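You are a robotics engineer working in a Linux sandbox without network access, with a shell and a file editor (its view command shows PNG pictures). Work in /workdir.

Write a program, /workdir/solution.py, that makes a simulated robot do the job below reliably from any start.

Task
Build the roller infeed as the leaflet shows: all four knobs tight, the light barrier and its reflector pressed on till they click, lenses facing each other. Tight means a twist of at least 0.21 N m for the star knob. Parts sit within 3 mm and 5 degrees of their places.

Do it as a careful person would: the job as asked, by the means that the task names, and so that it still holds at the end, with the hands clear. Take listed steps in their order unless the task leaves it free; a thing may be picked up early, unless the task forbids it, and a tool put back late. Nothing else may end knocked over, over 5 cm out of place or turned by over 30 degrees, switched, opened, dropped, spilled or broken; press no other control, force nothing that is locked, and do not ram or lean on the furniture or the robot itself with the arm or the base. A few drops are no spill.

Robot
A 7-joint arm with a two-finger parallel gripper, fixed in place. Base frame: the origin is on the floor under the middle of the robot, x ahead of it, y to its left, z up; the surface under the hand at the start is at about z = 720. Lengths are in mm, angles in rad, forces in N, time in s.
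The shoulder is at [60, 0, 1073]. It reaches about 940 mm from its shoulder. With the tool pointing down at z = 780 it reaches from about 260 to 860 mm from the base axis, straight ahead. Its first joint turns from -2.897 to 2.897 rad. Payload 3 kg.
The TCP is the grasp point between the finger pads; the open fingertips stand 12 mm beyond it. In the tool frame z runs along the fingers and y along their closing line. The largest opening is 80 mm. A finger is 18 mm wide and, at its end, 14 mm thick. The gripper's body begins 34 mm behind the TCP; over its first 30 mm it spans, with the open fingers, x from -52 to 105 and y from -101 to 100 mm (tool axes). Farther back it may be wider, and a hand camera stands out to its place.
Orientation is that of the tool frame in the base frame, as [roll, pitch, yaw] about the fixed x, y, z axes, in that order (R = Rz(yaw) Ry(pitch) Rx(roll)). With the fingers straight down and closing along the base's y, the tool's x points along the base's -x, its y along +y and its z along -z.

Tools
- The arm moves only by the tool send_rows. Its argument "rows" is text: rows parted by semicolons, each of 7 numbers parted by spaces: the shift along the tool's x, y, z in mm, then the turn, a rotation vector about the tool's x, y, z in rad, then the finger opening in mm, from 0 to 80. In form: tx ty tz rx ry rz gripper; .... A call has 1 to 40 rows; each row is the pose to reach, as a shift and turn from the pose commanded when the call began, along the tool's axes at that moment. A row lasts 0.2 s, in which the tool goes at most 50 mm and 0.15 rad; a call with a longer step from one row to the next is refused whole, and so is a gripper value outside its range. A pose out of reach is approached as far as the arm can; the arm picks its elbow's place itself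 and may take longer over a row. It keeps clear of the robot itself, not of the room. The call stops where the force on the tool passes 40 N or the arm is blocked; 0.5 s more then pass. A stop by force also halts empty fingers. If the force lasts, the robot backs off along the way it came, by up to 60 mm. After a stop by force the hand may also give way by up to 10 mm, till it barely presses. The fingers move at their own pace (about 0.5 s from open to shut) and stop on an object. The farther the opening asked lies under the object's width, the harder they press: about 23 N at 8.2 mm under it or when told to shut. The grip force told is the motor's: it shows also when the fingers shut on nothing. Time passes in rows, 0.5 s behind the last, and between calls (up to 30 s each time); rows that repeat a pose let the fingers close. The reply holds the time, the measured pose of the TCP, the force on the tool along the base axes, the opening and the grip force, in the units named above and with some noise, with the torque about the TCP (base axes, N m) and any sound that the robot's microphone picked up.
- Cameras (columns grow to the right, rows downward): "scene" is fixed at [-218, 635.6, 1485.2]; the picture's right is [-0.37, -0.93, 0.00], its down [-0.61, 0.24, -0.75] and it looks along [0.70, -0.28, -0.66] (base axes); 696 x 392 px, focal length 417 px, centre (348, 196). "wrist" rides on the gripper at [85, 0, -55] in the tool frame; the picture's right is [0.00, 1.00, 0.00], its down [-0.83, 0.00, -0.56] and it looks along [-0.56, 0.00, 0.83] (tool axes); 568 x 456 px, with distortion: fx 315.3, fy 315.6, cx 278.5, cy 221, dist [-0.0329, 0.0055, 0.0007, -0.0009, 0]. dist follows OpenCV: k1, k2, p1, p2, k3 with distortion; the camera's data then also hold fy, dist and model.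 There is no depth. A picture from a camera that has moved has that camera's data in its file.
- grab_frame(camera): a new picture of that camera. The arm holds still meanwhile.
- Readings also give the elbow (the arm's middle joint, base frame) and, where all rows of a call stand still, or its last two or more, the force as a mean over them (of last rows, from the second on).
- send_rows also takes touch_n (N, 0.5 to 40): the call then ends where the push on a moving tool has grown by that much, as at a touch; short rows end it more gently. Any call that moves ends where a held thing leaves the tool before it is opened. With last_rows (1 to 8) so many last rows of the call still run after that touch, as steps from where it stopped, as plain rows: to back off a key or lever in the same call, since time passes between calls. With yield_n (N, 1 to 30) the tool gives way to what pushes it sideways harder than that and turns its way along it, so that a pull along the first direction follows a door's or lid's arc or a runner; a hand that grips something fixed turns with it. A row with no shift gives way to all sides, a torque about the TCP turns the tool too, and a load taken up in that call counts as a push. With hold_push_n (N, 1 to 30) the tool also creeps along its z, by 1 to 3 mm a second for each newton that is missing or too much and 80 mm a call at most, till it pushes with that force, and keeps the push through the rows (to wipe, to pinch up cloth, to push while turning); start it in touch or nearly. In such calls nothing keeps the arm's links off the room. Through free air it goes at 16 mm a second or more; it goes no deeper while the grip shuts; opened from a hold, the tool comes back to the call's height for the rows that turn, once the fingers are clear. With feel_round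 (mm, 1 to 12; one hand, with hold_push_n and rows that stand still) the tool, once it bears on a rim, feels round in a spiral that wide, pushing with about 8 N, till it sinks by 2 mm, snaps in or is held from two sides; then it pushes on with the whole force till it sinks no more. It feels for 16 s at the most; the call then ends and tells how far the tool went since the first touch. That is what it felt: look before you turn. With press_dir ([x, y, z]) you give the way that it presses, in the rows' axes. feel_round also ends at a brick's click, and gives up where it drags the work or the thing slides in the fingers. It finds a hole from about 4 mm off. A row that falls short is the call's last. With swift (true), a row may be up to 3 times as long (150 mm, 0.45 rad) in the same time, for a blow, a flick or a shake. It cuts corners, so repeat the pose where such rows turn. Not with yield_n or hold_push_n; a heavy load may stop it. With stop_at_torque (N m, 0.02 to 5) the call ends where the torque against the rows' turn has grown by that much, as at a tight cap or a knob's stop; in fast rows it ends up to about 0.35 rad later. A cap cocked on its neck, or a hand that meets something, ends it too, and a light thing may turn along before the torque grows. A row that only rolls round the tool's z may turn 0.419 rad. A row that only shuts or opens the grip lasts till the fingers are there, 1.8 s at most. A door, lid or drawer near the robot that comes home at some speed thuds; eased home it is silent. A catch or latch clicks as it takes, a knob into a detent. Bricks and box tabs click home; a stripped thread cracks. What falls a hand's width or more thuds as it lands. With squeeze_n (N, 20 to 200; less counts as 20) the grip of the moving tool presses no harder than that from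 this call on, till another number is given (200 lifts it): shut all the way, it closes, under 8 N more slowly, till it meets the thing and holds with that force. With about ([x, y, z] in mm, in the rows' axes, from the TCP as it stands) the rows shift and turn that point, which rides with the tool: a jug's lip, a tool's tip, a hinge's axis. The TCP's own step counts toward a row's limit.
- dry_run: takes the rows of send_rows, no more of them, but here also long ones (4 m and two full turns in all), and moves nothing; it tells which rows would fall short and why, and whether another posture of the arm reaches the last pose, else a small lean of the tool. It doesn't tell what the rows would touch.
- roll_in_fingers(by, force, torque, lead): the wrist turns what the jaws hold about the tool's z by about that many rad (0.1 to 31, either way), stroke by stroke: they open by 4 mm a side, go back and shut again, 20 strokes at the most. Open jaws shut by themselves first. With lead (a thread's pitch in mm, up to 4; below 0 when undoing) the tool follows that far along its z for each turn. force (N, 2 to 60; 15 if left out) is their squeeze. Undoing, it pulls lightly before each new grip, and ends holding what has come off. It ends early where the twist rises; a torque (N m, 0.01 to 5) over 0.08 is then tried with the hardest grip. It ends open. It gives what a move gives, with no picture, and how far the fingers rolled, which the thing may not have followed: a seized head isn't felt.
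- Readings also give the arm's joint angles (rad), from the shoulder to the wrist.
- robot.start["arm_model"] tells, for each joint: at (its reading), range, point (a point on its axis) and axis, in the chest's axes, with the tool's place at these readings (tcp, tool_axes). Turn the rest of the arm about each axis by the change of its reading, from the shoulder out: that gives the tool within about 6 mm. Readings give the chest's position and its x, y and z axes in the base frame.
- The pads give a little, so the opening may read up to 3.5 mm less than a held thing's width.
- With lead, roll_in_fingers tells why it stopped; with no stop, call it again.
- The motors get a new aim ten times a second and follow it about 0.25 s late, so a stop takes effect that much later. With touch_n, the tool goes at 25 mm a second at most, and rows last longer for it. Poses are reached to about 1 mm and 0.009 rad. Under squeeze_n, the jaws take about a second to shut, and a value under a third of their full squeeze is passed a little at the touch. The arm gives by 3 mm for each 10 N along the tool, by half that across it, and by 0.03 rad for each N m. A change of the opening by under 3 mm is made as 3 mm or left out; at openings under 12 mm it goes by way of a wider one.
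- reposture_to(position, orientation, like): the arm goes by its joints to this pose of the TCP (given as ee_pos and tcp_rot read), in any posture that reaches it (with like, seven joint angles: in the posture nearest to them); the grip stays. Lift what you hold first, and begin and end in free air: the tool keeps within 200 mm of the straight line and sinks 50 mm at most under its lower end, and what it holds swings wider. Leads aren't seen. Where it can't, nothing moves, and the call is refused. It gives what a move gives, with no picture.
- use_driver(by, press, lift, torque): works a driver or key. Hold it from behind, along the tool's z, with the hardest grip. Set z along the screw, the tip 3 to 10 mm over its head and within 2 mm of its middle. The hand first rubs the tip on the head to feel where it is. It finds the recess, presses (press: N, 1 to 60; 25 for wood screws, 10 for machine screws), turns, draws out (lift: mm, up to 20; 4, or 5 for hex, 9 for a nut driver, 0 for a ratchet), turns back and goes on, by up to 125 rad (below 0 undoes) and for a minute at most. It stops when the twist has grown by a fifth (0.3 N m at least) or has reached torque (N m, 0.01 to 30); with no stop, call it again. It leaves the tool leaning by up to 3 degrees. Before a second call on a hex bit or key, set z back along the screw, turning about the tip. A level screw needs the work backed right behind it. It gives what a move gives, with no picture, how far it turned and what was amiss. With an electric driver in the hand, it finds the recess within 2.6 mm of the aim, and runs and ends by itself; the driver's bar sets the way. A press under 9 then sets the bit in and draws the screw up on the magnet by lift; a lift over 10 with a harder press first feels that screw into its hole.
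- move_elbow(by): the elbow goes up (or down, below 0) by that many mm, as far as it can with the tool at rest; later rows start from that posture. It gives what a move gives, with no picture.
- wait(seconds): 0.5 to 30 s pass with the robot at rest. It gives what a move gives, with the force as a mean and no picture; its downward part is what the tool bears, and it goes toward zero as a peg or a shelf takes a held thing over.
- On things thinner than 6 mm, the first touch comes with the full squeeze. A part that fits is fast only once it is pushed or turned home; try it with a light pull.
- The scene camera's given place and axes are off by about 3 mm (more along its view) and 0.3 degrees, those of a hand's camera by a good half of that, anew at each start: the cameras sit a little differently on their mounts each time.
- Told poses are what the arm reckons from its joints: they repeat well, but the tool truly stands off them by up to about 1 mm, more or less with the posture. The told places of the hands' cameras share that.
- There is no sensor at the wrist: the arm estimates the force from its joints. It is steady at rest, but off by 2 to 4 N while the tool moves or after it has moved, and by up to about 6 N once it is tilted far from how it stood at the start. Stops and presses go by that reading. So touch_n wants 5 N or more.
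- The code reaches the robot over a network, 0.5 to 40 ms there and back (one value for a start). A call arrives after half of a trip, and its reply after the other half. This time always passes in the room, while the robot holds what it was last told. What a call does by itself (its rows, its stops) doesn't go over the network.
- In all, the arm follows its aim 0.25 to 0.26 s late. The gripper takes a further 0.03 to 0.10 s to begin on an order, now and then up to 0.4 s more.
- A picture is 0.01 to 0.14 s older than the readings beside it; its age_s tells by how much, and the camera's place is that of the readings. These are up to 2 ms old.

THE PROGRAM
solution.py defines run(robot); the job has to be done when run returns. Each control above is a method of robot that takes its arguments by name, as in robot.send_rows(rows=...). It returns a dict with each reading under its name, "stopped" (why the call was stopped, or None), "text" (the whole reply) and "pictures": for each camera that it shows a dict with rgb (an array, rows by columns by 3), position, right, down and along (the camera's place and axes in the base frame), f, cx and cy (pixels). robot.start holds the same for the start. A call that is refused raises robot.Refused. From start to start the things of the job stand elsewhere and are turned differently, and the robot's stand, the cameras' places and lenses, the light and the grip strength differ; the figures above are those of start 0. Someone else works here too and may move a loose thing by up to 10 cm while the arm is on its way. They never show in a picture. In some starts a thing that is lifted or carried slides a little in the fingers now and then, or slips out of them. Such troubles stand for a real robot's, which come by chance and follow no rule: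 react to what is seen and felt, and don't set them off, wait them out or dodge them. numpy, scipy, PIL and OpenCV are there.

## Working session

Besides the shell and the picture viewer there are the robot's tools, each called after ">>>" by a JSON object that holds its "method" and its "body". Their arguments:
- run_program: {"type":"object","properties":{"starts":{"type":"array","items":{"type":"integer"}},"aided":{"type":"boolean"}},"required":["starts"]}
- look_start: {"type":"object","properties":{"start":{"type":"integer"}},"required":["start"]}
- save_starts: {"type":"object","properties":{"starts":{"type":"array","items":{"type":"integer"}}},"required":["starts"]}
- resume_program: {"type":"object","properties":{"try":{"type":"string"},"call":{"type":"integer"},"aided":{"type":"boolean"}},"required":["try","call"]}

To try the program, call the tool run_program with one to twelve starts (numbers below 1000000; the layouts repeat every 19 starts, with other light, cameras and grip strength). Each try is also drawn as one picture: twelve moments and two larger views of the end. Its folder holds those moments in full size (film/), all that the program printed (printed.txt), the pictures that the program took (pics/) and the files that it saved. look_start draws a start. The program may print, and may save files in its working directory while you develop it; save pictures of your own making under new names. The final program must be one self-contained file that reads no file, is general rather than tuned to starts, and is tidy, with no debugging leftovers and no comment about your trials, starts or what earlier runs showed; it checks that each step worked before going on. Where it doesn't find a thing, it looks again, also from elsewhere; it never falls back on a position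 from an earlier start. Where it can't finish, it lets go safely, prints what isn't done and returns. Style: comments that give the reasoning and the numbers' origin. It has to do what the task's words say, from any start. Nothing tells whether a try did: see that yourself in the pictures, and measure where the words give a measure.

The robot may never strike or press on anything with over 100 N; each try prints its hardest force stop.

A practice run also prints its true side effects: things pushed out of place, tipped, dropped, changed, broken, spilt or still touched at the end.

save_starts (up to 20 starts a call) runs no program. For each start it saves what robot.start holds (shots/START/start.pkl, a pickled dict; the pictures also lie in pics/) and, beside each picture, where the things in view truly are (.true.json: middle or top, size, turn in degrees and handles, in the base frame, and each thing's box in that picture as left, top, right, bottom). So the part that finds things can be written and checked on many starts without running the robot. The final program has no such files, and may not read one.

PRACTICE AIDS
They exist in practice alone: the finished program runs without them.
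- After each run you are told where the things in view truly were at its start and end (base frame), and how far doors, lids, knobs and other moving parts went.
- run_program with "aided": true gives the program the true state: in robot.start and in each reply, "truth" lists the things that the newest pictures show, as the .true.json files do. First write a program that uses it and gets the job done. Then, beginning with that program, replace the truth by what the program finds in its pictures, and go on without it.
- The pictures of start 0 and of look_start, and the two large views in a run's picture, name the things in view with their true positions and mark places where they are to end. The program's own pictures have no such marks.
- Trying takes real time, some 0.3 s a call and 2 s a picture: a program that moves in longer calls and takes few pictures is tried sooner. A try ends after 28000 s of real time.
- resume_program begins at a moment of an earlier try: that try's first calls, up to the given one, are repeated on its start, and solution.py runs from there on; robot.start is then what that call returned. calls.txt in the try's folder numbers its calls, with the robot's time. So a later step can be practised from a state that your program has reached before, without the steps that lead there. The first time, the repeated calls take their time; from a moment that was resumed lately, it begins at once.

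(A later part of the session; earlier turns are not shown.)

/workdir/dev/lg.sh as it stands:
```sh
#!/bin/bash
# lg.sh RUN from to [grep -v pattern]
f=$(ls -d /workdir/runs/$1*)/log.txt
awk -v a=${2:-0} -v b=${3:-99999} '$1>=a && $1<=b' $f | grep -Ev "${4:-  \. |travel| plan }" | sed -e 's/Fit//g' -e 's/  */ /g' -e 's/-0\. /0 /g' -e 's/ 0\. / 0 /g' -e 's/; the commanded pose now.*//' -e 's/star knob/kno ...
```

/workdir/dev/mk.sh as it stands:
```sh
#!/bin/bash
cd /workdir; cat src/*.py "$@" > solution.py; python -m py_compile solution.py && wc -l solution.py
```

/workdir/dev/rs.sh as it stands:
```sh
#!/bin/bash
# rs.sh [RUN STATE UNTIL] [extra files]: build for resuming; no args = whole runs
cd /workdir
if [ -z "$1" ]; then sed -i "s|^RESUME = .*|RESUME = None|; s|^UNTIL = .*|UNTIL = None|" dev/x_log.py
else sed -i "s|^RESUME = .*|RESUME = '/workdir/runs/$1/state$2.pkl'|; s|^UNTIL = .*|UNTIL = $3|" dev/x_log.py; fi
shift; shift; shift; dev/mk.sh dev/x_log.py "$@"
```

>>> {"method": "resume_program", "body": {"try": "055_start1003", "call": 257, "aided": true}}

```text
start 1003: the program ran to its end; ended at 467 s after 2 calls; force stops 0; side effects: none; picture: runs/057_start1003/film.png
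truly, at the start (base frame, mm): roller frame middle [450.0, 450.0, 748.0], turned -44.0 degrees; roller middle [75.0, 492.0, 741.0], turned 38.0 degrees; roller middle [114.0, 523.0, 741.0], turned 38.0 degrees; roller middle [153.0, 554.0, 741.0], turned 38.0 degrees; roller middle [193.0, 585.0, 741.0], turned 38.0 degrees; roller middle [345.0, 696.0, 735.0], turned 27.0 degrees; roller middle [271.0, 646.0, 741.0], turned 38.0 degrees; guide rail middle [311.0, 385.0, 734.0], turned -50.0 degrees; guide rail middle [243.0, 343.0, 734.0], turned -43.0 degrees; end stop middle [586.0, 202.0, 753.0], turned 155.0 degrees; star knob middle [515.0, 233.0, 735.0], turned -99.0 degrees; star knob middle [397.0, 218.0, 735.0], turned 166.0 degrees; star knob middle [656.0, 155.0, 735.0], turned 41.0 degrees; star knob middle [553.0, 73.0, 735.0], turned 91.0 degrees; light barrier middle [717.0, 314.0, 730.0], turned 57.0 degrees; reflector middle [494.0, 119.0, 728.0], turned 93.0 degrees
truly, at the end (base frame, mm): roller frame middle [450.0, 450.0, 748.0], turned -44.0 degrees; roller middle [524.0, 380.0, 757.0], turned -43.0 degrees; roller middle [490.0, 412.0, 757.0], turned -44.0 degrees; roller middle [455.0, 445.0, 757.0], turned -44.0 degrees; roller middle [422.0, 478.0, 757.0], turned -44.0 degrees; roller middle [388.0, 510.0, 757.0], turned -44.0 degrees; roller middle [354.0, 543.0, 757.0], turned -44.0 degrees; guide rail middle [474.0, 531.0, 780.0], turned -44.0 degrees; guide rail middle [259.0, 358.0, 734.0], turned -81.0 degrees; end stop middle [551.0, 353.0, 765.0], turned 136.0 degrees; star knob middle [700.0, 129.0, 735.0], turned 111.0 degrees; star knob middle [397.0, 218.0, 735.0], turned 166.0 degrees; star knob middle [656.0, 155.0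, 735.0], turned 41.0 degrees; star knob middle [553.0, 73.0, 735.0], turned 91.0 degrees; light barrier middle [717.0, 314.0, 730.0], turned 57.0 degrees; reflector middle [494.0, 119.0, 728.0], turned 93.0 degrees
clock: 466.1
ee_pos: [238.1, 353.7, 764.5]
tcp_rot: [3.009, -0.478, -0.869]
force: [0.7, -0.8, 2.2]
ft_torque: [0.25, 0.07, -0.09]
finger_gap: 19.8
grip_force: 0.0
joint angles: [1.265, 0.41, -0.063, 2.44, -0.496, 0.719, -0.592]
elbow: [124.9, 191.1, 1329.9]
joints allow a turn about the tool's z of: [3.316, -3.316]
chest position: [0.1, -0.0, 1072.9]
chest axes: [[1.0, 0.0, 0.0], [0.0, 1.0, -0.0001], [0.0, 0.0001, 1.0]]
stopped in row 2: the force on the tool changed by as much as was asked; the commanded pose now lies on the row's line, as far along as the tool got
clock: 467.4
ee_pos: [238.1, 353.7, 764.4]
tcp_rot: [3.009, -0.478, -0.869]
force: [0.8, -1.1, 2.1]
mean force: [0.79, -1.04, 2.16]
ft_torque: [0.25, 0.08, -0.1]
finger_gap: 0.0
grip_force: 28.6
joint angles: [1.265, 0.41, -0.063, 2.44, -0.496, 0.719, -0.592]
elbow: [125.7, 191.0, 1329.9]
joints allow a turn about the tool's z of: [3.316, -3.316]
chest position: [0.1, -0.1, 1072.9]
chest axes: [[1.0, 0.0, 0.0], [0.0, 1.0, 0.0], [0.0, 0.0, 1.0]]
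```

```bash
cd /workdir; cp solution_final_a.py solution.py
```

```text
(no output)
```

```bash
cd /workdir; dev/rs.sh
```

```text
2406 solution.py
```

>>> {"method": "run_program", "body": {"starts": [1003], "aided": true}}

```text
start 1003: the program ran to its end; ended at 1739 s after 877 calls; force stops 0; side effects: none; picture: runs/058_start1003/film.png
truly, at the start (base frame, mm): roller frame middle [450.0, 450.0, 748.0], turned -44.0 degrees; roller middle [75.0, 492.0, 741.0], turned 38.0 degrees; roller middle [114.0, 523.0, 741.0], turned 38.0 degrees; roller middle [153.0, 554.0, 741.0], turned 38.0 degrees; roller middle [193.0, 585.0, 741.0], turned 38.0 degrees; roller middle [345.0, 696.0, 735.0], turned 27.0 degrees; roller middle [271.0, 646.0, 741.0], turned 38.0 degrees; guide rail middle [311.0, 385.0, 734.0], turned -50.0 degrees; guide rail middle [243.0, 343.0, 734.0], turned -43.0 degrees; end stop middle [586.0, 202.0, 753.0], turned 155.0 degrees; star knob middle [515.0, 233.0, 735.0], turned -99.0 degrees; star knob middle [397.0, 218.0, 735.0], turned 166.0 degrees; star knob middle [656.0, 155.0, 735.0], turned 41.0 degrees; star knob middle [553.0, 73.0, 735.0], turned 91.0 degrees; light barrier middle [717.0, 314.0, 730.0], turned 57.0 degrees; reflector middle [494.0, 119.0, 728.0], turned 93.0 degrees
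truly, at the end (base frame, mm): roller frame middle [450.0, 450.0, 748.0], turned -44.0 degrees; roller middle [523.0, 380.0, 757.0], turned -44.0 degrees; roller middle [489.0, 413.0, 757.0], turned -44.0 degrees; roller middle [455.0, 445.0, 757.0], turned -44.0 degrees; roller middle [421.0, 478.0, 757.0], turned -44.0 degrees; roller middle [387.0, 510.0, 757.0], turned -44.0 degrees; roller middle [353.0, 543.0, 757.0], turned -44.0 degrees; guide rail middle [473.0, 530.0, 780.0], turned -44.0 degrees; guide rail middle [370.0, 423.0, 780.0], turned 136.0 degrees; end stop middle [552.0, 353.0, 765.0], turned 136.0 degrees; star knob middle [524.0, 484.0, 791.0], turned -163.0 degrees; star knob middle [317.0, 469.0, 791.0], turned -110.0 degrees; star knob middle [420.0, 372.0, 791.0], turned -20.0 degrees; star knob middle [424.0, 583.0, 791.0], turned 67.0 degrees; light barrier middle [480.0, 312.0, 787.0], turned -43.0 degrees; reflector middle [589.0, 426.0, 787.0], turned -44.0 degrees
end stop: the part slipped out of the fingers
end stop: it isn't where it was
end stop: it isn't where it was
The roller infeed is built.
calls 877 real 1004 sim 1739 {'grab': 89, 'send': 729, 'repo': 5}
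```

```bash
cd /workdir; cp solution_final_a.py solution.py; W=250 dev/lg.sh 058_start1003 215 365 "travel| \. repo"
```

```text
215 . send 6 [609.3, 208.5, 772.4] F [0.5, -1.0, 0.7] Tz -0.29 gap 79.9 q3 -0.10 
216 confirm [end stop@[610.9 250.4 728.9] [v216] False] -> True [(0.83/284) (0.78/283)]x13 moved [-0.01 0.29 0.86 0 0 0 ] truth off [-0.1 1.4 -0.1] yaw -139.0 tilt 90
216 plan [[] seat6]  
216 plan [[end stop@[610.9 250.4 728.9]] seat6] -> [end stop@[610.9 250.4 728.9] Move(hold [-10.39 -48. 32.5 -1.41 0.82 -0.82] w66 take 80 leave 80 goal [358.95 403.46 786.38 -0.78 1.74 -1.77] lean 62 stop)] 
216 plan [[end stop@[610.9 250.4 728.9]] seat6] -> [end stop@[610.9 250.4 728.9] Move(hold [-10.39 -48. 32.5 -1.41 0.82 -0.82] w66 take 80 leave 80 goal [358.95 403.46 786.38 -0.78 1.74 -1.77] lean 62 stop)] 
217 . send 3 [611.7, 233.8, 832.9] F [0.1, -1.0, 1.3] Tz -0.19 gap 79.9 q3 -0.14 
218 confirm [end stop@[610.9 249.8 728.9] [v218]] -> True [(0.80/266) (0.75/264)]x13 moved [ 0 -0.65 0.03 0 0 0 ] truth off [-0.1 0.8 -0.1] yaw -139.0 tilt 90
218 plan [[end stop@[610.9 249.8 728.9]] seat6] -> [end stop@[610.9 249.8 728.9] Move(hold [-10.39 -48. 32.5 -1.41 0.82 -0.82] w66 take 80 leave 80 goal [358.95 403.46 786.38 -0.78 1.74 -1.77] lean 62 stop)] 
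219 . send 6 [611.0, 184.6, 769.2] F [1.3, -0.9, -2.0] Tz 0.19 gap 79.9 q3 0.39 
220 confirm [end stop@[610.9 249.7 728.9] [v218 v220]] -> True [(0.78/554) (0.83/291)]x13 moved [ 0.02 -0.04 0.01 0 0 0 ] truth off [-0.1 0.7 -0.1] yaw -139.0 tilt 90
221 . send 8 {'touch_n': 8} [610.5, 201.8, 738.9] F [0.8, -1.5, -0.8] Tz 0.14 gap 79.9 q3 0.40 
222 . send 3 {'squeeze_n': 200} [610.4, 201.9, 738.9] F [0.9, -1.3, -0.8] Tz 0.16 gap 65.9 q3 0.40 
223 . send 4 {'touch_n': 12} [610.6, 202.5, 752.8] F [1.3, 0.4, -3.7] Tz -0.02 gap 65.9 q3 0.39 
223 lift [14] -> True 
224 . send 24 [390.0, 389.5, 848.9] F [1.6, -2.3, 0.7] Tz -0.4 gap 65.9 q3 0.07 
225 see_hold [v225]  [(0.51/255) (0.50/175)]x16 slid [-7.98 0.05 1.08 0 0.15 0 ] truth off [-2.7 -3. -5.7] yaw -134.0 tilt 90
226 . send 3 {'touch_n': 15} [387.7, 386.1, 848.3] F [-0.1, -2.9, -0.8] Tz -0.26 gap 65.9 q3 0.07 
227 see_hold [v227]  [(0.72/167) (0.90/181)]x3 slid [ 5.87 -0.29 -0.45 0 -0.08 0 ] truth off [ 1.7 2.2 -1.6] yaw -134.0 tilt 90
228 . send 2 {'touch_n': 15} [390.4, 389.2, 844.3] F [3.4, -1.7, 0.7] Tz -0.41 gap 65.9 q3 0.07 
229 see_hold [v229]  [(0.90/181) (0.90/181)]x2 slid [-0.14 0 -0.16 0 0 0 ] truth off [ 2.4 1.8 -2. ] yaw -134.0 tilt 90
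230 . send 2 {'touch_n': 15} [389.5, 388.7, 844.0] F [3.0, -0.9, 0.6] Tz -0.4 gap 65.9 q3 0.07 
231 . send 8 {'touch_n': 6} [390.3, 388.9, 834.1] F [1.7, 0.7, 1.3] Tz -0.13 gap 65.9 q3 0.07 stopped in row 8: touch
231 lower [[358.95 403.46 786.38 -0.78 1.74 -1.77] 1.50]  off [-0.95 1.55 0.42 0 0 0 ]
232 . send 3 [390.3, 388.9, 834.1] F [1.7, 0.7, 1.1] Tz -0.13 gap 79.9 q3 0.07 
233 . send 6 [410.8, 410.2, 852.9] F [1.7, -0.3, 1.1] Tz -0.41 gap 79.9 q3 0.07 
234 confirm [end stop@[382.8 381.8 783.1] [v234] False] -> True [(0.40/244) (0.94/222)]x13 moved [-1.13 2.99 -0.2 -0.01 0 -0.05] truth off [-0.2 0.8 -2.9] yaw -134.0 tilt 90
234 plan [[] seat6]  
234 plan [[end stop@[382.8 381.8 783.1]] seat6] -> [end stop@[382.8 381.8 783.1] Move(hold [ 0 -22. 53. -1.93 -1.93 -0.52] w18 take 33.8 leave 27.8 goal [551.75 353.74 731.88 0 0 2.38] lean 30 SEAT)] 
234 plan [[end stop@[382.8 381.8 783.1]] seat6] -> [end stop@[382.8 381.8 783.1] Move(hold [ 0 -22. 53. -1.93 -1.93 -0.52] w18 take 33.8 leave 27.8 goal [551.75 353.74 731.88 0 0 2.38] lean 30 SEAT)] 
235 . send 13 [385.7, 364.8, 886.4] F [0.1, -1.2, 0.5] Tz -0.02 gap 79.9 q3 0.23 
236 confirm [end stop@[383. 382.5 785.1] [v236]] -> True [(0.71/297) (0.71/297)]x13 moved [-0.51 -1.77 -0.35 0.01 0 0 ] truth off [ 0 1.5 -0.9] yaw -134.0 tilt 90
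236 plan [[end stop@[383. 382.5 785.1]] seat6] -> [end stop@[383. 382.5 785.1] Move(hold [ 0 -22. 53. -1.93 -1.93 -0.52] w18 take 33.8 leave 27.8 goal [551.75 353.74 731.88 0 0 2.38] lean 30 SEAT)] 
237 . send 10 [404.5, 340.7, 826.4] F [1.2, -0.4, -4.0] Tz 0.1 gap 33.8 q3 0.61 
238 confirm [end stop@[383. 382.5 785.1] [v236 v238]] -> False [(0.34/635) (0.03/338)]x13 moved [0. 0 0. 0 0. 0.] truth off [15. 12.5 23.1] yaw -138.0 tilt 90
239 . send 6 {'touch_n': 15} [410.5, 312.4, 845.2] F [1.4, -0.4, -3.9] Tz 0.03 gap 33.8 q3 0.59 
240 . send 25 [352.5, 428.0, 932.9] F [0.3, -0.1, -0.4] Tz -0.1 gap 33.8 q3 0.41 
242 . send 3 [352.6, 427.8, 933.1] F [-0.2, -2.6, -0.5] Tz -0.22 gap 79.9 q3 0.05 
244 . send 16 [341.1, 345.6, 933.4] F [1.0, -0.3, 1.3] Tz -0.16 gap 79.9 q3 0.07 
246 . send 26 [432.2, 405.8, 933.4] F [-0.1, -0.9, -1.1] Tz 0.07 gap 79.9 q3 0.12 
247 confirm [guide rail@[243.6 343.8 733.9] [v243 v245 v247]] -> True [(0.95/855) (0.99/248)]x138 moved [ 0.23 -0.19 -0.02 0 0 0 ] truth off [ 0.6 0.8 -0.1] yaw -43.0 tilt 0
247 confirm [guide rail@[302.3 379.3 734. ] [v243 v245]] -> True [(0.30/626) (0.83/289)]x138 moved [ -0.62 -11.21 0 0. 0 -0.04] truth off [ 0.3 0.3 0 ] yaw -53.0 tilt 0
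247 confirm [knob@[397.1 218.7 734.1] [v243 v245 v247]] -> True [(0.86/162) (0.77/53)]x15 moved [-0.21 0 0.29 0 0 0 ] truth off [ 0.1 0.7 -0.9] yaw 166.0 tilt 90
247 confirm [knob@[552.7 74.2 734.1] [v243]] -> True [(0.88/33) (0.88/33)]x15 moved [-0.41 0 -0.46 0 0 0 ] truth off [-0.3 1.2 -0.9] yaw 91.0 tilt 90
247 confirm [knob@[700. 130. 734.1] [v243]] -> True [(0.93/29) (0.93/30)]x15 moved [-0.27 0 -0.18 0 0. 0 ] truth off [0 1. -0.9] yaw 110.0 tilt 90
247 confirm [knob@[656. 155.5 734.1] [v243]] -> True [(0.94/32) (0.94/31)]x15 moved [-0.33 0 0.48 0 0. 0 ] truth off [ 0 0.5 -0.9] yaw 41.0 tilt 90
247 confirm [reflector@[493.1 119.8 727.8] [v243]] -> True [(0.97/30) (1.00/31)]x13 moved [-0.52 0 0.55 0 0. 0 ] truth off [-0.9 0.8 -0.2] yaw 93.0 tilt 90
247 confirm [end stop@[383. 382.5 785.1] [v247 v243 v245]] -> False [(0.24/515) (0.19/195)]x13 moved [0. 0 0. 0 0. 0.] truth off [15. 12.5 23.1] yaw -138.0 tilt 90
247 review [[v243 v245 v247]]  8
247 find_missing [[v243 v245 v247] [[382.78 381.8 720. 0 0. 0 ] [480 480 72]]] -> False [(0.15/568) (0.23/481)]x13 missing ['end stop']; last [('light barrier@[717.1 314.7 729.8]', array([-0., 1., -0.]), 'truth off [ 0.1 0.7 -0.2] yaw 57.0 tilt 90')]
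247 find_missing [[v243 v245 v247] [[450.25 451.47 720. 0 0. -0.77] [390 220 120]]] -> True [(0.20/349) (0.87/544)]x12 missing []; last [('end stop@[368.7 370.8 761.6]', array([ 0.84, -0.55, 0 ]), 'truth off [ 0.7 0.8 -0.4] yaw -138.0 tilt 90')]
247 search [[382.78 381.8 783.1 ]]  
247 plan [[] seat6]  
247 plan [[end stop@[368.7 370.8 761.6]] seat6] -> [end stop@[368.7 370.8 761.6] Move(hold [ 1.04 -45.86 32.5 -1.56 -0.21 0.21] w66 take 80 leave 80 goal [541.4 499.38 786.62 -1.46 -0.66 0.6 ] lean 13 stop)] 
247 plan [[end stop@[368.7 370.8 761.6]] seat6] -> [end stop@[368.7 370.8 761.6] Move(hold [ 1.04 -45.86 32.5 -1.56 -0.21 0.21] w66 take 80 leave 80 goal [541.4 499.38 786.62 -1.46 -0.66 0.6 ] lean 13 stop)] 
248 . send 25 [356.5, 358.8, 864.6] F [0.4, -1.0, 0.7] Tz -0.22 gap 79.9 q3 -0.05 
249 confirm [end stop@[367.3 369.8 763. ] [v249]] -> True [(0.85/184) (0.85/184)]x11 moved [ 2.38 0.66 -0.18 0 -0.01 0 ] truth off [-0.7 -0.2 1. ] yaw -138.0 tilt 90
249 plan [[end stop@[367.3 369.8 763. ]] seat6] -> [end stop@[367.3 369.8 763. ] Move(hold [ 1.04 -45.86 32.5 -1.56 -0.21 0.21] w66 take 80 leave 80 goal [541.4 499.38 786.62 -1.46 -0.66 0.6 ] lean 13 stop)] 
250 . send 8 [412.2, 410.4, 814.5] F [1.8, -1.0, 2.0] Tz -0.26 gap 79.9 q3 -0.07 
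251 confirm [end stop@[368.7 371. 761.6] [v249 v251]] -> True [(0.87/508) (0.93/323)]x11 moved [-2.27 -0.84 0.04 0 0. 0 ] truth off [ 0.7 1. -0.4] yaw -138.0 tilt 90
252 . send 8 {'touch_n': 8} [396.4, 396.3, 788.4] F [2.6, -0.6, 2.1] Tz -0.28 gap 79.9 q3 -0.07 
253 . send 3 {'squeeze_n': 200} [397.4, 395.1, 788.7] F [1.7, -6.1, 6.4] Tz -0.24 gap 65.9 q3 -0.07 
254 . send 4 {'touch_n': 12} [396.6, 395.9, 802.1] F [2.1, 0.6, -0.3] Tz -0.31 gap 65.9 q3 -0.07 
254 lift [14] -> True 
255 . send 33 [517.9, 522.4, 845.2] F [0.5, -1.0, 0.1] Tz -0.15 gap 65.9 q3 0.42 
256 see_hold [v256]  [(0.83/371) (0.81/372)]x16 slid [ 0.44 -0.11 0.4 -0.01 0.01 0 ] truth off [ 0.8 0.6 -0.3] yaw 46.0 tilt 89
257 . send 2 {'touch_n': 15} [518.0, 521.8, 840.8] F [0.7, -1.5, -1.0] Tz -0.27 gap 65.9 q3 0.42 
258 see_hold [v258]  [(0.81/372) (0.53/372)]x16 slid [-0.18 -0.3 0.13 0 0.01 0 ] truth off [0.2 0.4 0.2] yaw 46.0 tilt 90
259 . send 2 {'touch_n': 15} [518.1, 521.8, 841.1] F [0.1, -1.2, -0.6] Tz -0.3 gap 65.9 q3 0.42 
260 . send 8 {'touch_n': 6} [518.7, 521.9, 833.2] F [-0.3, -1.2, 1.6] Tz -0.19 gap 65.9 q3 0.42 stopped in row 7: touch
260 lower [[541.4 499.38 786.62 -1.46 -0.66 0.6 ] 1.50]  off [ 0.54 0.08 -0.07 0 0. 0 ]
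261 . send 3 [518.2, 521.6, 833.0] F [-0.5, -2.6, 2.0] Tz -0.26 gap 79.9 q3 0.42 
262 . send 6 [523.7, 527.2, 866.5] F [-0.7, -1.8, 0.9] Tz -0.28 gap 79.9 q3 0.43 
263 confirm [end stop@[518.3 522.4 786.7] [v263] False] -> True [(0.97/329) (0.97/329)]x13 moved [ 0.36 -0.05 0.19 0 0. 0.01] truth off [ 0.3 0.4 -0.3] yaw 46.0 tilt 90
263 plan [[] seat6]  
263 plan [[end stop@[518.3 522.4 786.7]] seat6] -> [end stop@[518.3 522.4 786.7] Move(hold [ 0 -22. 53. -1.93 1.93 0.52] w18 take 33.8 leave 27.8 goal [551.82 353.66 731.88 0 0 2.38] lean 30 SEAT)] 
263 plan [[end stop@[518.3 522.4 786.7]] seat6] -> [end stop@[518.3 522.4 786.7] Move(hold [ 0 -22. 53. -1.93 1.93 0.52] w18 take 33.8 leave 27.8 goal [551.82 353.66 731.88 0 0 2.38] lean 30 SEAT)] 
264 . send 15 [530.0, 511.0, 890.2] F [-0.3, -1.7, 1.0] Tz -0.15 gap 79.9 q3 0.17 
265 confirm [end stop@[518.1 522.8 786. ] [v265]] -> True [(0.90/254) (0.90/254)]x13 moved [ 0.43 0.61 0.4 0 -0.01 -0.01] truth off [ 0.1 0.8 -1. ] yaw 46.0 tilt 90
265 plan [[end stop@[518.1 522.8 786. ]] seat6] -> [end stop@[518.1 522.8 786. ] Move(hold [ 0 -22. 53. -1.93 1.93 0.52] w18 take 33.8 leave 27.8 goal [551.82 353.66 731.88 0 0 2.38] lean 30 SEAT)] 
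266 . send 10 [479.1, 557.1, 826.3] F [3.5, -1.5, 1.3] Tz -0.25 gap 33.8 q3 -0.22 
267 confirm [end stop@[518.4 522.5 786. ] [v265 v267]] -> True [(0.85/639) (0.72/317)]x13 moved [-0.09 0 -0.39 0 0 0 ] truth off [ 0.4 0.5 -1. ] yaw 46.0 tilt 90
268 . send 9 {'touch_n': 8} [502.4, 536.0, 807.9] F [3.1, -1.7, 0.3] Tz -0.14 gap 33.8 q3 -0.23 
269 . send 3 {'squeeze_n': 200} [502.3, 536.0, 807.9] F [3.2, -1.5, 0.4] Tz -0.18 gap 17.6 q3 -0.23 
270 . send 4 {'touch_n': 12} [502.7, 535.9, 821.9] F [1.6, -3.1, -1.2] Tz -0.09 gap 17.6 q3 -0.23 
270 lift [14] -> True 
271 . send 23 [568.0, 369.2, 851.3] F [0.2, -2.1, -0.8] Tz -0.09 gap 17.6 q3 0.25 
272 see_hold [v272]  [(0.90/229) (0.30/305)]x16 slid [-0.17 -0.42 -0.24 0 0 0. ] truth off [-0.5 -0.3 0.7] yaw 136.0 tilt 180
272 frame_in [v272] -> [450.54 451.52 719.88 0 0 -0.77] [(0.87/439) (0.87/439)]x1 d [ 0.17 0.24 -0.07 1.36 -0.75 -0.32]
273 . send 5 {'touch_n': 15} [567.7, 369.4, 823.1] F [0.8, 0.6, 1.8] Tz -0.07 gap 17.6 q3 0.25 
274 see_hold [v274]  [(0.93/229) (0.97/229)]x2 slid [-0.03 -0.01 -0.14 0 0. 0 ] truth off [-0.6 -0.1 0.5] yaw 136.0 tilt 180
274 frame_in [v274] -> [451.32 452.12 720.58 0 0 -0.77] [(0.87/353) (0.87/353)]x1 d [ 0.33 1.21 0.63 2.42 -0.22 -2.81]
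275 . send 2 {'touch_n': 15} [567.6, 369.4, 823.2] F [0.7, 0.5, 1.8] Tz -0.07 gap 17.6 q3 0.25 
276 . send 23 {'touch_n': 6} [568.7, 370.1, 820.4] F [0.1, -2.0, 2.3] Tz -0.24 gap 17.6 q3 0.25 stopped in row 4: touch
277 . send 21 {'touch_n': 6} [568.8, 370.0, 820.2] F [-0.2, -2.5, 1.8] Tz -0.3 gap 17.6 q3 0.25 stopped in row 3: touch
277 lower [[552.59 354. 732.54 0 0 2.37] 0]  off [-0.17 -1.39 34.65 0 0 0. ]
278 . send 3 {'hold_push_n': 10, 'feel_round': 3} [567.2, 368.7, 786.3] F [0.6, -1.4, 3.7] Tz -0.14 gap 17.6 q3 0.25 stopped in row 3: it sank and bears again, or is held from two sides; the commanded pose is now the measured one
278 feel_in [10] -> False 
279 . send 3 [567.2, 368.7, 786.2] F [1.1, -1.7, 2.5] Tz -0.12 gap 27.7 q3 0.25 
280 . send 6 [579.4, 381.9, 816.3] F [0.2, -0.9, 1.7] Tz -0.3 gap 27.7 q3 0.25 
281 confirm [end stop@[552.4 353.3 764.7] [v281] True] -> True [(0.94/232) (0.93/233)]x13 moved [-0.32 0.58 -0.27 0 0 0 ] truth off [ 0.4 0.3 -0.3] yaw 136.0 tilt 180
281 === FILL seat7 guide rail
281 plan [[] seat7]  
281 plan [[guide rail@[302.3 379.3 734. ] guide rail@[243.6 343.8 733.9]] seat7] -> [guide rail@[302.3 379.3 734. ] Move(hold [ 0 -14. 20. 3.14 0 0. ] w4 take 20 leave 20 goal [473.45 531.77 766.08 0 0 -0.77] lean 0 SEAT)] 
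281 plan [[guide rail@[302.3 379.3 734. ]] seat7] -> [guide rail@[302.3 379.3 734. ] Move(hold [ 0 -14. 20. 3.14 0 0. ] w4 take 20 leave 20 goal [473.45 531.77 766.08 0 0 -0.77] lean 0 SEAT)] 
282 . send 17 [312.9, 365.8, 837.2] F [1.1, -2.0, 1.8] Tz -0.2 gap 27.7 q3 0.13 
283 . send 3 [313.0, 365.9, 837.2] F [1.0, -1.9, 1.8] Tz -0.18 gap 79.9 q3 0.13 
284 confirm [guide rail@[301.7 379. 733.9] [v284]] -> True [(0.67/416) (0.88/401)]x138 moved [-0.08 -0.73 0 0 0. 0 ] truth off [-0.3 1. -0.1] yaw -53.0 tilt 0
284 plan [[guide rail@[301.7 379. 733.9]] seat7] -> [guide rail@[301.7 379. 733.9] Move(hold [ 0 -14. 20. 3.14 0 0. ] w4 take 20 leave 20 goal [473.45 531.77 766.08 0 0 -0.77] lean 0 SEAT)] 
285 . send 3 [290.2, 370.1, 775.2] F [-1.7, 0.2, 0.7] Tz -0.1 gap 20.5 q3 0.09 
286 confirm [guide rail@[301.4 379. 733.9] [v284 v286]] -> True [(0.87/870) (0.86/470)]x138 moved [-0.14 -0.19 0 0 0. 0 ] truth off [-0.6 1. -0.1] yaw -53.0 tilt 0
287 . send 9 {'touch_n': 8} [289.8, 370.3, 739.6] F [0.8, 0.0, 0.5] Tz -0.07 gap 20.5 q3 0.05 
288 . send 3 {'squeeze_n': 200} [289.8, 370.3, 739.7] F [0.6, -0.5, 2.5] Tz -0.03 gap 4.0 q3 0.05 
289 . send 4 {'touch_n': 12} [291.0, 369.9, 753.9] F [0.1, -1.1, -0.4] Tz -0.15 gap 4.0 q3 0.07 
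289 lift [14] -> True 
290 . send 17 [463.7, 521.6, 834.5] F [0.8, -1.1, -0.8] Tz -0.02 gap 4.0 q3 0.14 
291 see_hold [v291]  [(0.85/348) (0.73/11)]x57 slid [-0.09 -0.23 -0.33 -0.01 0 0. ] truth off [-0.4 0.8 0.2] yaw -44.0 tilt 0
291 frame_in [v291] -> [449.96 451.46 719.81 0 0 -0.77] [(0.91/623) (0.91/623)]x1 d [-0.2 -0.21 -0.15 -1.26 -0.48 0.06]
292 . send 6 {'touch_n': 15} [463.2, 522.0, 799.6] F [1.2, -0.1, -1.6] Tz 0.1 gap 4.0 q3 0.14 
293 see_hold [v293]  [(0.84/347) (0.60/10)]x57 slid [-0.27 -0.18 -0.45 0 0. 0 ] truth off [0. 1.6 0.7] yaw -44.0 tilt 0
293 frame_in [v293] -> [449.72 451.27 720. 0 0. -0.77] [(0.94/572) (0.94/572)]x1 d [-0.24 -0.51 0.04 1.52 1.36 -2.9 ]
294 . send 2 {'touch_n': 15} [463.2, 522.0, 799.7] F [1.2, -0.1, -1.5] Tz 0.11 gap 4.0 q3 0.14 
295 . send 12 {'touch_n': 6} [463.4, 521.2, 785.6] F [1.1, -1.4, -1.4] Tz -0.02 gap 4.0 q3 0.13 stopped in row 11: touch
295 lower [[473.15 531.41 766.29 0 0. -0.77] 0]  off [-0.19 0.31 0.51 0 0 0 ]
296 . send 3 [462.9, 520.9, 785.5] F [-0.4, -1.7, -0.8] Tz -0.08 gap 19.8 q3 0.13 
297 . send 6 [462.8, 520.6, 821.0] F [-0.5, -2.4, 0.1] Tz 0.02 gap 19.8 q3 0.15 
298 confirm [guide rail@[473.5 531.4 780.1] [v298] True] -> True [(0.96/469) (0.96/465)]x132 moved [ 0.26 0.33 -0.12 0 0 0.01] truth off [-0.5 0.4 0.1] yaw -44.0 tilt 0
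298 === FILL seat8 guide rail
298 plan [[] seat8]  
298 plan [[guide rail@[243.6 343.8 733.9]] seat8] -> [guide rail@[243.6 343.8 733.9] Move(hold [ 0 -14. 20. 3.14 0 0. ] w4 take 20 leave 20 goal [370.8 425.15 765.87 0 0 2.38] lean 0 SEAT)] 
298 plan [[guide rail@[243.6 343.8 733.9]] seat8] -> [guide rail@[243.6 343.8 733.9] Move(hold [ 0 -14. 20. 3.14 0 0. ] w4 take 20 leave 20 goal [370.8 425.15 765.87 0 0 2.38] lean 0 SEAT)] 
299 . send 9 [255.5, 333.0, 836.7] F [1.3, -0.1, 1.1] Tz -0.29 gap 19.8 q3 0.22 
300 . send 3 [255.4, 332.5, 836.4] F [-0.9, 0.1, 1.3] Tz -0.24 gap 79.6 q3 0.22 
301 confirm [guide rail@[243.1 343.8 733.9] [v301]] -> True [(0.96/399) (0.93/402)]x138 moved [-0.43 -0.35 0 0 0. 0 ] truth off [ 0.1 0.8 -0.1] yaw -43.0 tilt 0
301 plan [[guide rail@[243.1 343.8 733.9]] seat8] -> [guide rail@[243.1 343.8 733.9] Move(hold [ 0 -14. 20. 3.14 0 0. ] w4 take 20 leave 20 goal [370.8 425.15 765.87 0 0 2.38] lean 0 SEAT)] 
302 . send 3 [232.6, 333.8, 774.1] F [-1.1, -0.6, 0.7] Tz -0.03 gap 20.2 q3 0.13 
303 confirm [guide rail@[243.1 343.9 733.9] [v301 v303]] -> True [(0.82/871) (0.72/471)]x138 moved [-0.02 0.13 0.01 0 0. 0 ] truth off [ 0.1 0.9 -0.1] yaw -43.0 tilt 0
304 . send 8 {'touch_n': 8} [232.9, 333.9, 739.7] F [-0.3, -0.6, 0.2] Tz 0.1 gap 20.2 q3 0.03 
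305 . send 3 {'squeeze_n': 200} [232.9, 333.9, 739.8] F [2.0, -0.8, 1.2] Tz -0.02 gap 4.0 q3 0.02 
306 . send 4 {'touch_n': 12} [233.5, 333.9, 754.1] F [-0.6, -0.8, -0.7] Tz -0.04 gap 4.0 q3 0.07 
306 lift [14] -> True 
307 . send 29 [380.4, 434.7, 834.8] F [-0.6, -1.4, -0.6] Tz -0.13 gap 4.0 q3 -0.28 
308 see_hold [v308]  [(0.77/348) (0.00/11)]x57 slid [ 0.25 0.43 0.23 0 0 0 ] truth off [ 1.4 -0.5 -0.2] yaw 136.0 tilt 0
308 frame_in [v308] -> [450.17 451.6 720.14 0 0. -0.77] [(0.81/678) (0.81/678)]x1 d [-0.15 0.04 0.19 0.53 1.08 -2.1 ]
309 . send 6 {'touch_n': 15} [380.6, 434.6, 800.8] F [0.7, -2.4, 0.4] Tz -0.13 gap 4.0 q3 -0.25 
310 see_hold [v310]  [(0.82/349) (0.18/11)]x57 slid [-0.43 -0.33 -0.67 0 0 0. ] truth off [ 1.6 0 0.4] yaw 136.0 tilt 0
310 frame_in [v310] -> [450.39 451.24 720.1 0 0. -0.77] [(0.85/506) (0.85/506)]x1 d [ 0.26 -0.07 0.14 -0.69 0.89 -1.94]
311 . send 2 {'touch_n': 15} [380.3, 434.5, 800.2] F [0.4, -2.9, 0.2] Tz -0.08 gap 4.0 q3 -0.24 
312 . send 12 {'touch_n': 6} [380.7, 434.6, 795.6] F [0.7, -0.9, 0.4] Tz -0.31 gap 4.0 q3 -0.24 stopped in row 5: touch
313 . send 9 {'touch_n': 6} [380.7, 434.8, 795.6] F [0.5, 0.2, 1.8] Tz -0.29 gap 4.0 q3 -0.24 stopped in row 3: touch
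313 lower [[370.94 425.07 766.1 0 0 2.37] 0]  off [ 0.3 0.06 10.19 0 0 -0.01]
314 . send 3 {'hold_push_n': 10, 'feel_round': 3} [382.1, 432.6, 785.7] F [0.0, -1.0, 1.1] Tz -0.27 gap 4.0 q3 -0.23 stopped in row 3: it sank and bears again, or is held from two sides; the commanded pose is now the measured one
314 feel_in [10] -> False 
315 . send 3 [382.1, 432.6, 785.7] F [0.3, -1.1, 2.0] Tz -0.32 gap 19.8 q3 -0.23 
316 . send 6 [382.8, 432.2, 821.0] F [-0.7, -1.3, 0.9] Tz -0.23 gap 19.8 q3 -0.26 
317 confirm [guide rail@[371.5 423.9 780.2] [v317] True] -> True [(0.83/477) (0.81/473)]x132 moved [-1.18 0.39 0.16 0 0 0.01] truth off [0.5 0.9 0.2] yaw 136.0 tilt 0
317 === FILL seat9 knob
317 plan [[] seat9]  
317 plan [[knob@[397.1 218.7 734.1] knob@[656. 155.5 734.1] knob@[552.7 74.2 734.1] knob@[700. 130. 734.1]] seat9] -> [knob@[552.7 74.2 734.1] Move(hold [ 0 5.2 38. 1.58 -1.58 0.91] w31 take 47.0 leave 47 goal [580. 100. 720. 0 0. 0.55] lean 60 stop)
317 plan [[knob@[552.7 74.2 734.1]] seat9] -> [knob@[552.7 74.2 734.1] Move(hold [ 0 5.2 38. 1.58 -1.58 0.91] w31 take 47.0 leave 47 goal [580. 100. 720. 0 0. 0.55] lean 60 stop)] 
318 . send 21 [552.7, 57.3, 837.2] F [0.4, -1.4, -0.2] Tz -0.19 gap 19.8 q3 -0.01 
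319 . send 3 [552.7, 57.4, 837.2] F [0.4, -1.5, -0.2] Tz -0.21 gap 79.6 q3 -0.01 
320 confirm [knob@[553.2 74.1 734.1] [v320]] -> True [(0.87/95) (0.89/95)]x15 moved [ 0.54 0 0.08 0 0 0 ] truth off [ 0.2 1.1 -0.9] yaw 91.0 tilt 90
320 plan [[knob@[553.2 74.1 734.1]] seat9] -> [knob@[553.2 74.1 734.1] Move(hold [ 0 5.2 38. 1.58 -1.58 0.91] w31 take 47.0 leave 47 goal [580. 100. 720. 0 0. 0.54] lean 60 stop)] 
321 . send 6 [554.0, 39.2, 769.3] F [1.1, -1.4, -3.1] Tz 0.0 gap 46.8 q3 0.43 
322 confirm [knob@[553.2 73.8 734.5] [v320 v322]] -> True [(0.92/185) (0.93/92)]x15 moved [-0.03 0.4 0.32 0 0 0 ] truth off [ 0.2 0.8 -0.5] yaw 91.0 tilt 90
323 . send 8 {'touch_n': 8} [553.9, 56.7, 739.7] F [-0.1, -0.9, -2.3] Tz -0.12 gap 46.8 q3 0.44 
324 . send 3 {'squeeze_n': 200} [553.8, 56.7, 739.7] F [-0.1, -0.9, -2.2] Tz -0.12 gap 31.0 q3 0.44 
325 . send 4 {'touch_n': 12} [553.7, 56.5, 753.1] F [1.9, -0.3, -2.1] Tz -0.17 gap 31.0 q3 0.45 
325 lift [14] -> True 
326 . send 15 [577.1, 104.1, 773.6] F [2.4, -0.7, 1.2] Tz -0.26 gap 31.0 q3 -1.03 
327 see_hold [v327]  [(1.00/58) (0.96/57)]x2 slid [-0.62 -0.22 -0.96 0 0 0 ] truth off [ 0.3 -0.1 -1.6] yaw 121.0 tilt 0
328 . send 2 {'touch_n': 15} [577.7, 103.5, 766.1] F [4.0, -1.6, -0.2] Tz -0.23 gap 31.0 q3 -1.02 
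329 see_hold [v329]  [(0.98/57) (1.00/75)]x2 slid [ 0.03 0.14 -0.05 0 0 0. ] truth off [-0.2 0.2 -1. ] yaw 121.0 tilt 0
330 . send 2 {'touch_n': 15} [577.7, 103.5, 766.1] F [3.9, -1.4, -0.3] Tz -0.24 gap 31.0 q3 -1.02 
331 . send 8 {'touch_n': 6} [578.4, 102.9, 757.1] F [2.1, -3.1, 1.2] Tz -0.01 gap 31.0 q3 -1.01 stopped in row 7: touch
331 lower [[580. 100. 720. 0 0. 0.54] 1.50]  off [ 0.27 -0.54 -0.72 0 0 -0.01]
332 . send 3 [578.3, 102.9, 757.1] F [1.9, -1.9, 0.9] Tz -0.06 gap 47.2 q3 -1.01 
333 . send 6 [561.9, 129.2, 774.7] F [2.0, -3.1, 0.5] Tz 0.03 gap 47.2 q3 -1.03 
334 confirm [knob@[580.3 100.2 740.7] [v334] False] -> True [(0.87/99) (0.98/94)]x13 moved [ 0.31 0.02 0 0 0 0 ] truth off [ 0.3 0.2 -0.3] yaw 121.0 tilt 0
334 plan [[] seat9]  
334 plan [[knob@[397.1 218.7 734.1] knob@[656. 155.5 734.1] knob@[580.3 100.2 740.7] knob@[700. 130. 734.1]] seat9] -> [knob@[580.3 100.2 740.7] Move(hold [ 0 0. 39. 0.49 -3.1 0 ] w31 take 47.0 leave 47 goal [424.74 582.82 770.12 0 0 1.75] lean 0 SEA
334 plan [[knob@[580.3 100.2 740.7]] seat9] -> [knob@[580.3 100.2 740.7] Move(hold [ 0 0. 39. 0.49 -3.1 0 ] w31 take 47.0 leave 47 goal [424.74 582.82 770.12 0 0 1.75] lean 0 SEAT)] 
335 . send 15 [569.1, 87.6, 844.6] F [-0.1, -0.7, -0.2] Tz -0.03 gap 47.2 q3 -0.92 
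337 . send 3 [569.9, 87.4, 844.2] F [-0.6, -1.4, 1.8] Tz -0.18 gap 79.9 q3 -0.01 
338 confirm [knob@[581. 99.3 740.7] [v338]] -> True [(0.89/91) (0.92/91)]x13 moved [ 0.16 -1.14 0 0 0 0 ] truth off [ 1. -0.7 -0.3] yaw 121.0 tilt 0
338 plan [[knob@[581. 99.3 740.7]] seat9] -> [knob@[581. 99.3 740.7] Move(hold [ 0 0. 39. 0.49 -3.1 0 ] w31 take 47.0 leave 47 goal [424.74 582.82 770.12 0 0 1.75] lean 0 SEAT)] 
339 . send 3 [580.6, 99.0, 794.1] F [0.6, -0.9, 0.5] Tz -0.15 gap 47.2 q3 0.01 
340 confirm [knob@[581.1 99.5 740.7] [v338 v340]] -> True [(0.88/222) (0.85/131)]x13 moved [ 0.21 0.08 0 0 0 0. ] truth off [ 1.1 -0.5 -0.3] yaw 121.0 tilt 0
341 . send 9 {'touch_n': 8} [580.3, 99.5, 759.2] F [0.6, -1.4, 0.1] Tz -0.01 gap 47.2 q3 0.01 
342 . send 3 {'squeeze_n': 200} [580.6, 99.4, 759.3] F [0.7, -0.5, 0.8] Tz -0.14 gap 31.0 q3 0.02 
343 . send 4 {'touch_n': 12} [580.8, 99.3, 772.8] F [1.3, -0.1, -0.4] Tz -0.31 gap 31.0 q3 0.02 
343 lift [14] -> True 
343 free_turn [knob@[581.1 99.5 740.7] seat9] -> [3.68 3.52 3.37 3.21] 25
344 . send 30 [425.4, 583.1, 829.0] F [-0.7, -1.5, 1.3] Tz -0.19 gap 31.0 q3 0.62 
345 see_hold [v345]  [(0.47/137) (0.75/140)]x16 slid [ 1.54 -0.46 -0.36 0.01 0 0 ] truth off [0 2.2 -0.1] yaw -77.0 tilt 0
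345 frame_in [v345] -> [449.45 450.39 719.36 0 0 -0.76] [(0.92/540) (0.92/540)]x1 d [ 0.18 -1.34 -0.59 -4.8 0.13 1.68]
346 . send 3 {'touch_n': 15} [423.8, 581.4, 819.2] F [0.1, 1.2, 0.3] Tz -0.07 gap 31.0 q3 0.61 
347 see_hold [v347]  [(0.77/140) (0.75/140)]x16 slid [ 0.15 -0.08 0.09 0 0 0 ] truth off [ 0.5 1.5 0 ] yaw -77.0 tilt 0
347 frame_in [v347] -> [449.54 450.6 719.4 0 0 -0.76] [(0.92/499) (0.92/499)]x1 d [ 0.1 -1.12 -0.56 -4.9 -0.09 2.06]
348 . send 2 {'touch_n': 15} [423.8, 581.4, 819.3] F [-0.1, 1.0, 0.4] Tz -0.06 gap 31.0 q3 0.61 
349 . send 10 {'touch_n': 6} [424.1, 581.4, 814.8] F [1.3, -0.6, 0.7] Tz -0.04 gap 31.0 q3 0.61 stopped in row 4: touch
349 lower [[423.93 582.07 769.17 0 0 -2.91] 6.50]  off [-0.88 -0.18 6.7 0 0 0 ]
350 . send 3 {'squeeze_n': 25} [424.1, 581.4, 814.8] F [3.4, 1.6, 0.0] Tz -0.03 gap 31.3 q3 0.61 
351 . send 27 [425.2, 581.7, 814.4] F [3.5, -1.6, -0.9] Tz -0.13 gap 31.3 q3 -0.05 
351 start_thread [[423.93 582.07 769.17 0 0 -2.91] [3.68 3.52 3.37 3.21]] -> True 
352 . send 3 [423.9, 582.0, 815.2] F [0.4, -1.9, 1.9] Tz -0.07 gap 47.2 q3 -0.05 
353 . send 6 [423.8, 581.9, 850.3] F [0.0, -2.1, -1.0] Tz -0.13 gap 47.2 q3 -0.05 
354 confirm [knob@[424.6 582.4 795.8] [v354] True] -> True [(0.90/126) (0.87/125)]x11 moved [ 0.06 1.26 -0.38 0 0 0. ] truth off [-0.4 -0.6 -0.2] yaw 67.0 tilt 0
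354 free_turn [knob@[424.6 582.4 795.8] seat9] -> [3.68 3.52 3.37 3.21] 25
355 . send 28 [424.0, 582.6, 837.6] F [1.8, -0.7, 1.0] Tz -0.2 gap 47.2 q3 0.51 
356 see_star [knob@[424.7 582.3 795.9] seat9] -> 5.07 [(0.73/135) (0.71/136)]x6 yaw 49 truth off [-0.3 -0.7 -0.1] yaw 67.0 tilt 0
357 . send 2 [424.0, 582.6, 837.6] F [1.5, -0.2, 0.4] Tz -0.27 gap 47.2 q3 0.51 
358 . send 7 {'touch_n': 10} [424.4, 582.2, 812.3] F [0.8, -0.4, 0.2] Tz -0.05 gap 47.2 q3 0.49 
359 . send 1 [424.3, 582.2, 812.5] F [0.6, -0.7, 0.3] Tz -0.04 gap 47.2 q3 0.49 
360 . send 2 [424.3, 582.2, 812.4] F [0.7, -0.6, 0.3] Tz -0.05 gap 47.2 q3 0.49 
361 . send 3 {'squeeze_n': 25} [424.4, 581.8, 812.4] F [-1.7, -7.1, 1.6] Tz -0.02 gap 31.3 q3 0.49 
362 . send 23 {'stop_at_torque': 0.35} [425.1, 581.6, 811.8] F [0.7, -3.3, 1.1] Tz -0.07 gap 31.3 q3 -0.09 
363 . send 3 [424.6, 583.1, 812.3] F [0.4, -2.5, 0.6] Tz -0.18 gap 46.1 q3 -0.09 
364 . send 23 [424.7, 582.8, 812.4] F [-0.4, -1.1, 0.5] Tz 0.02 gap 46.1 q3 0.48 
365 . send 2 [424.7, 582.9, 812.5] F [0.1, -1.4, 0.0] Tz 0.03 gap 46.1 q3 0.48 
```

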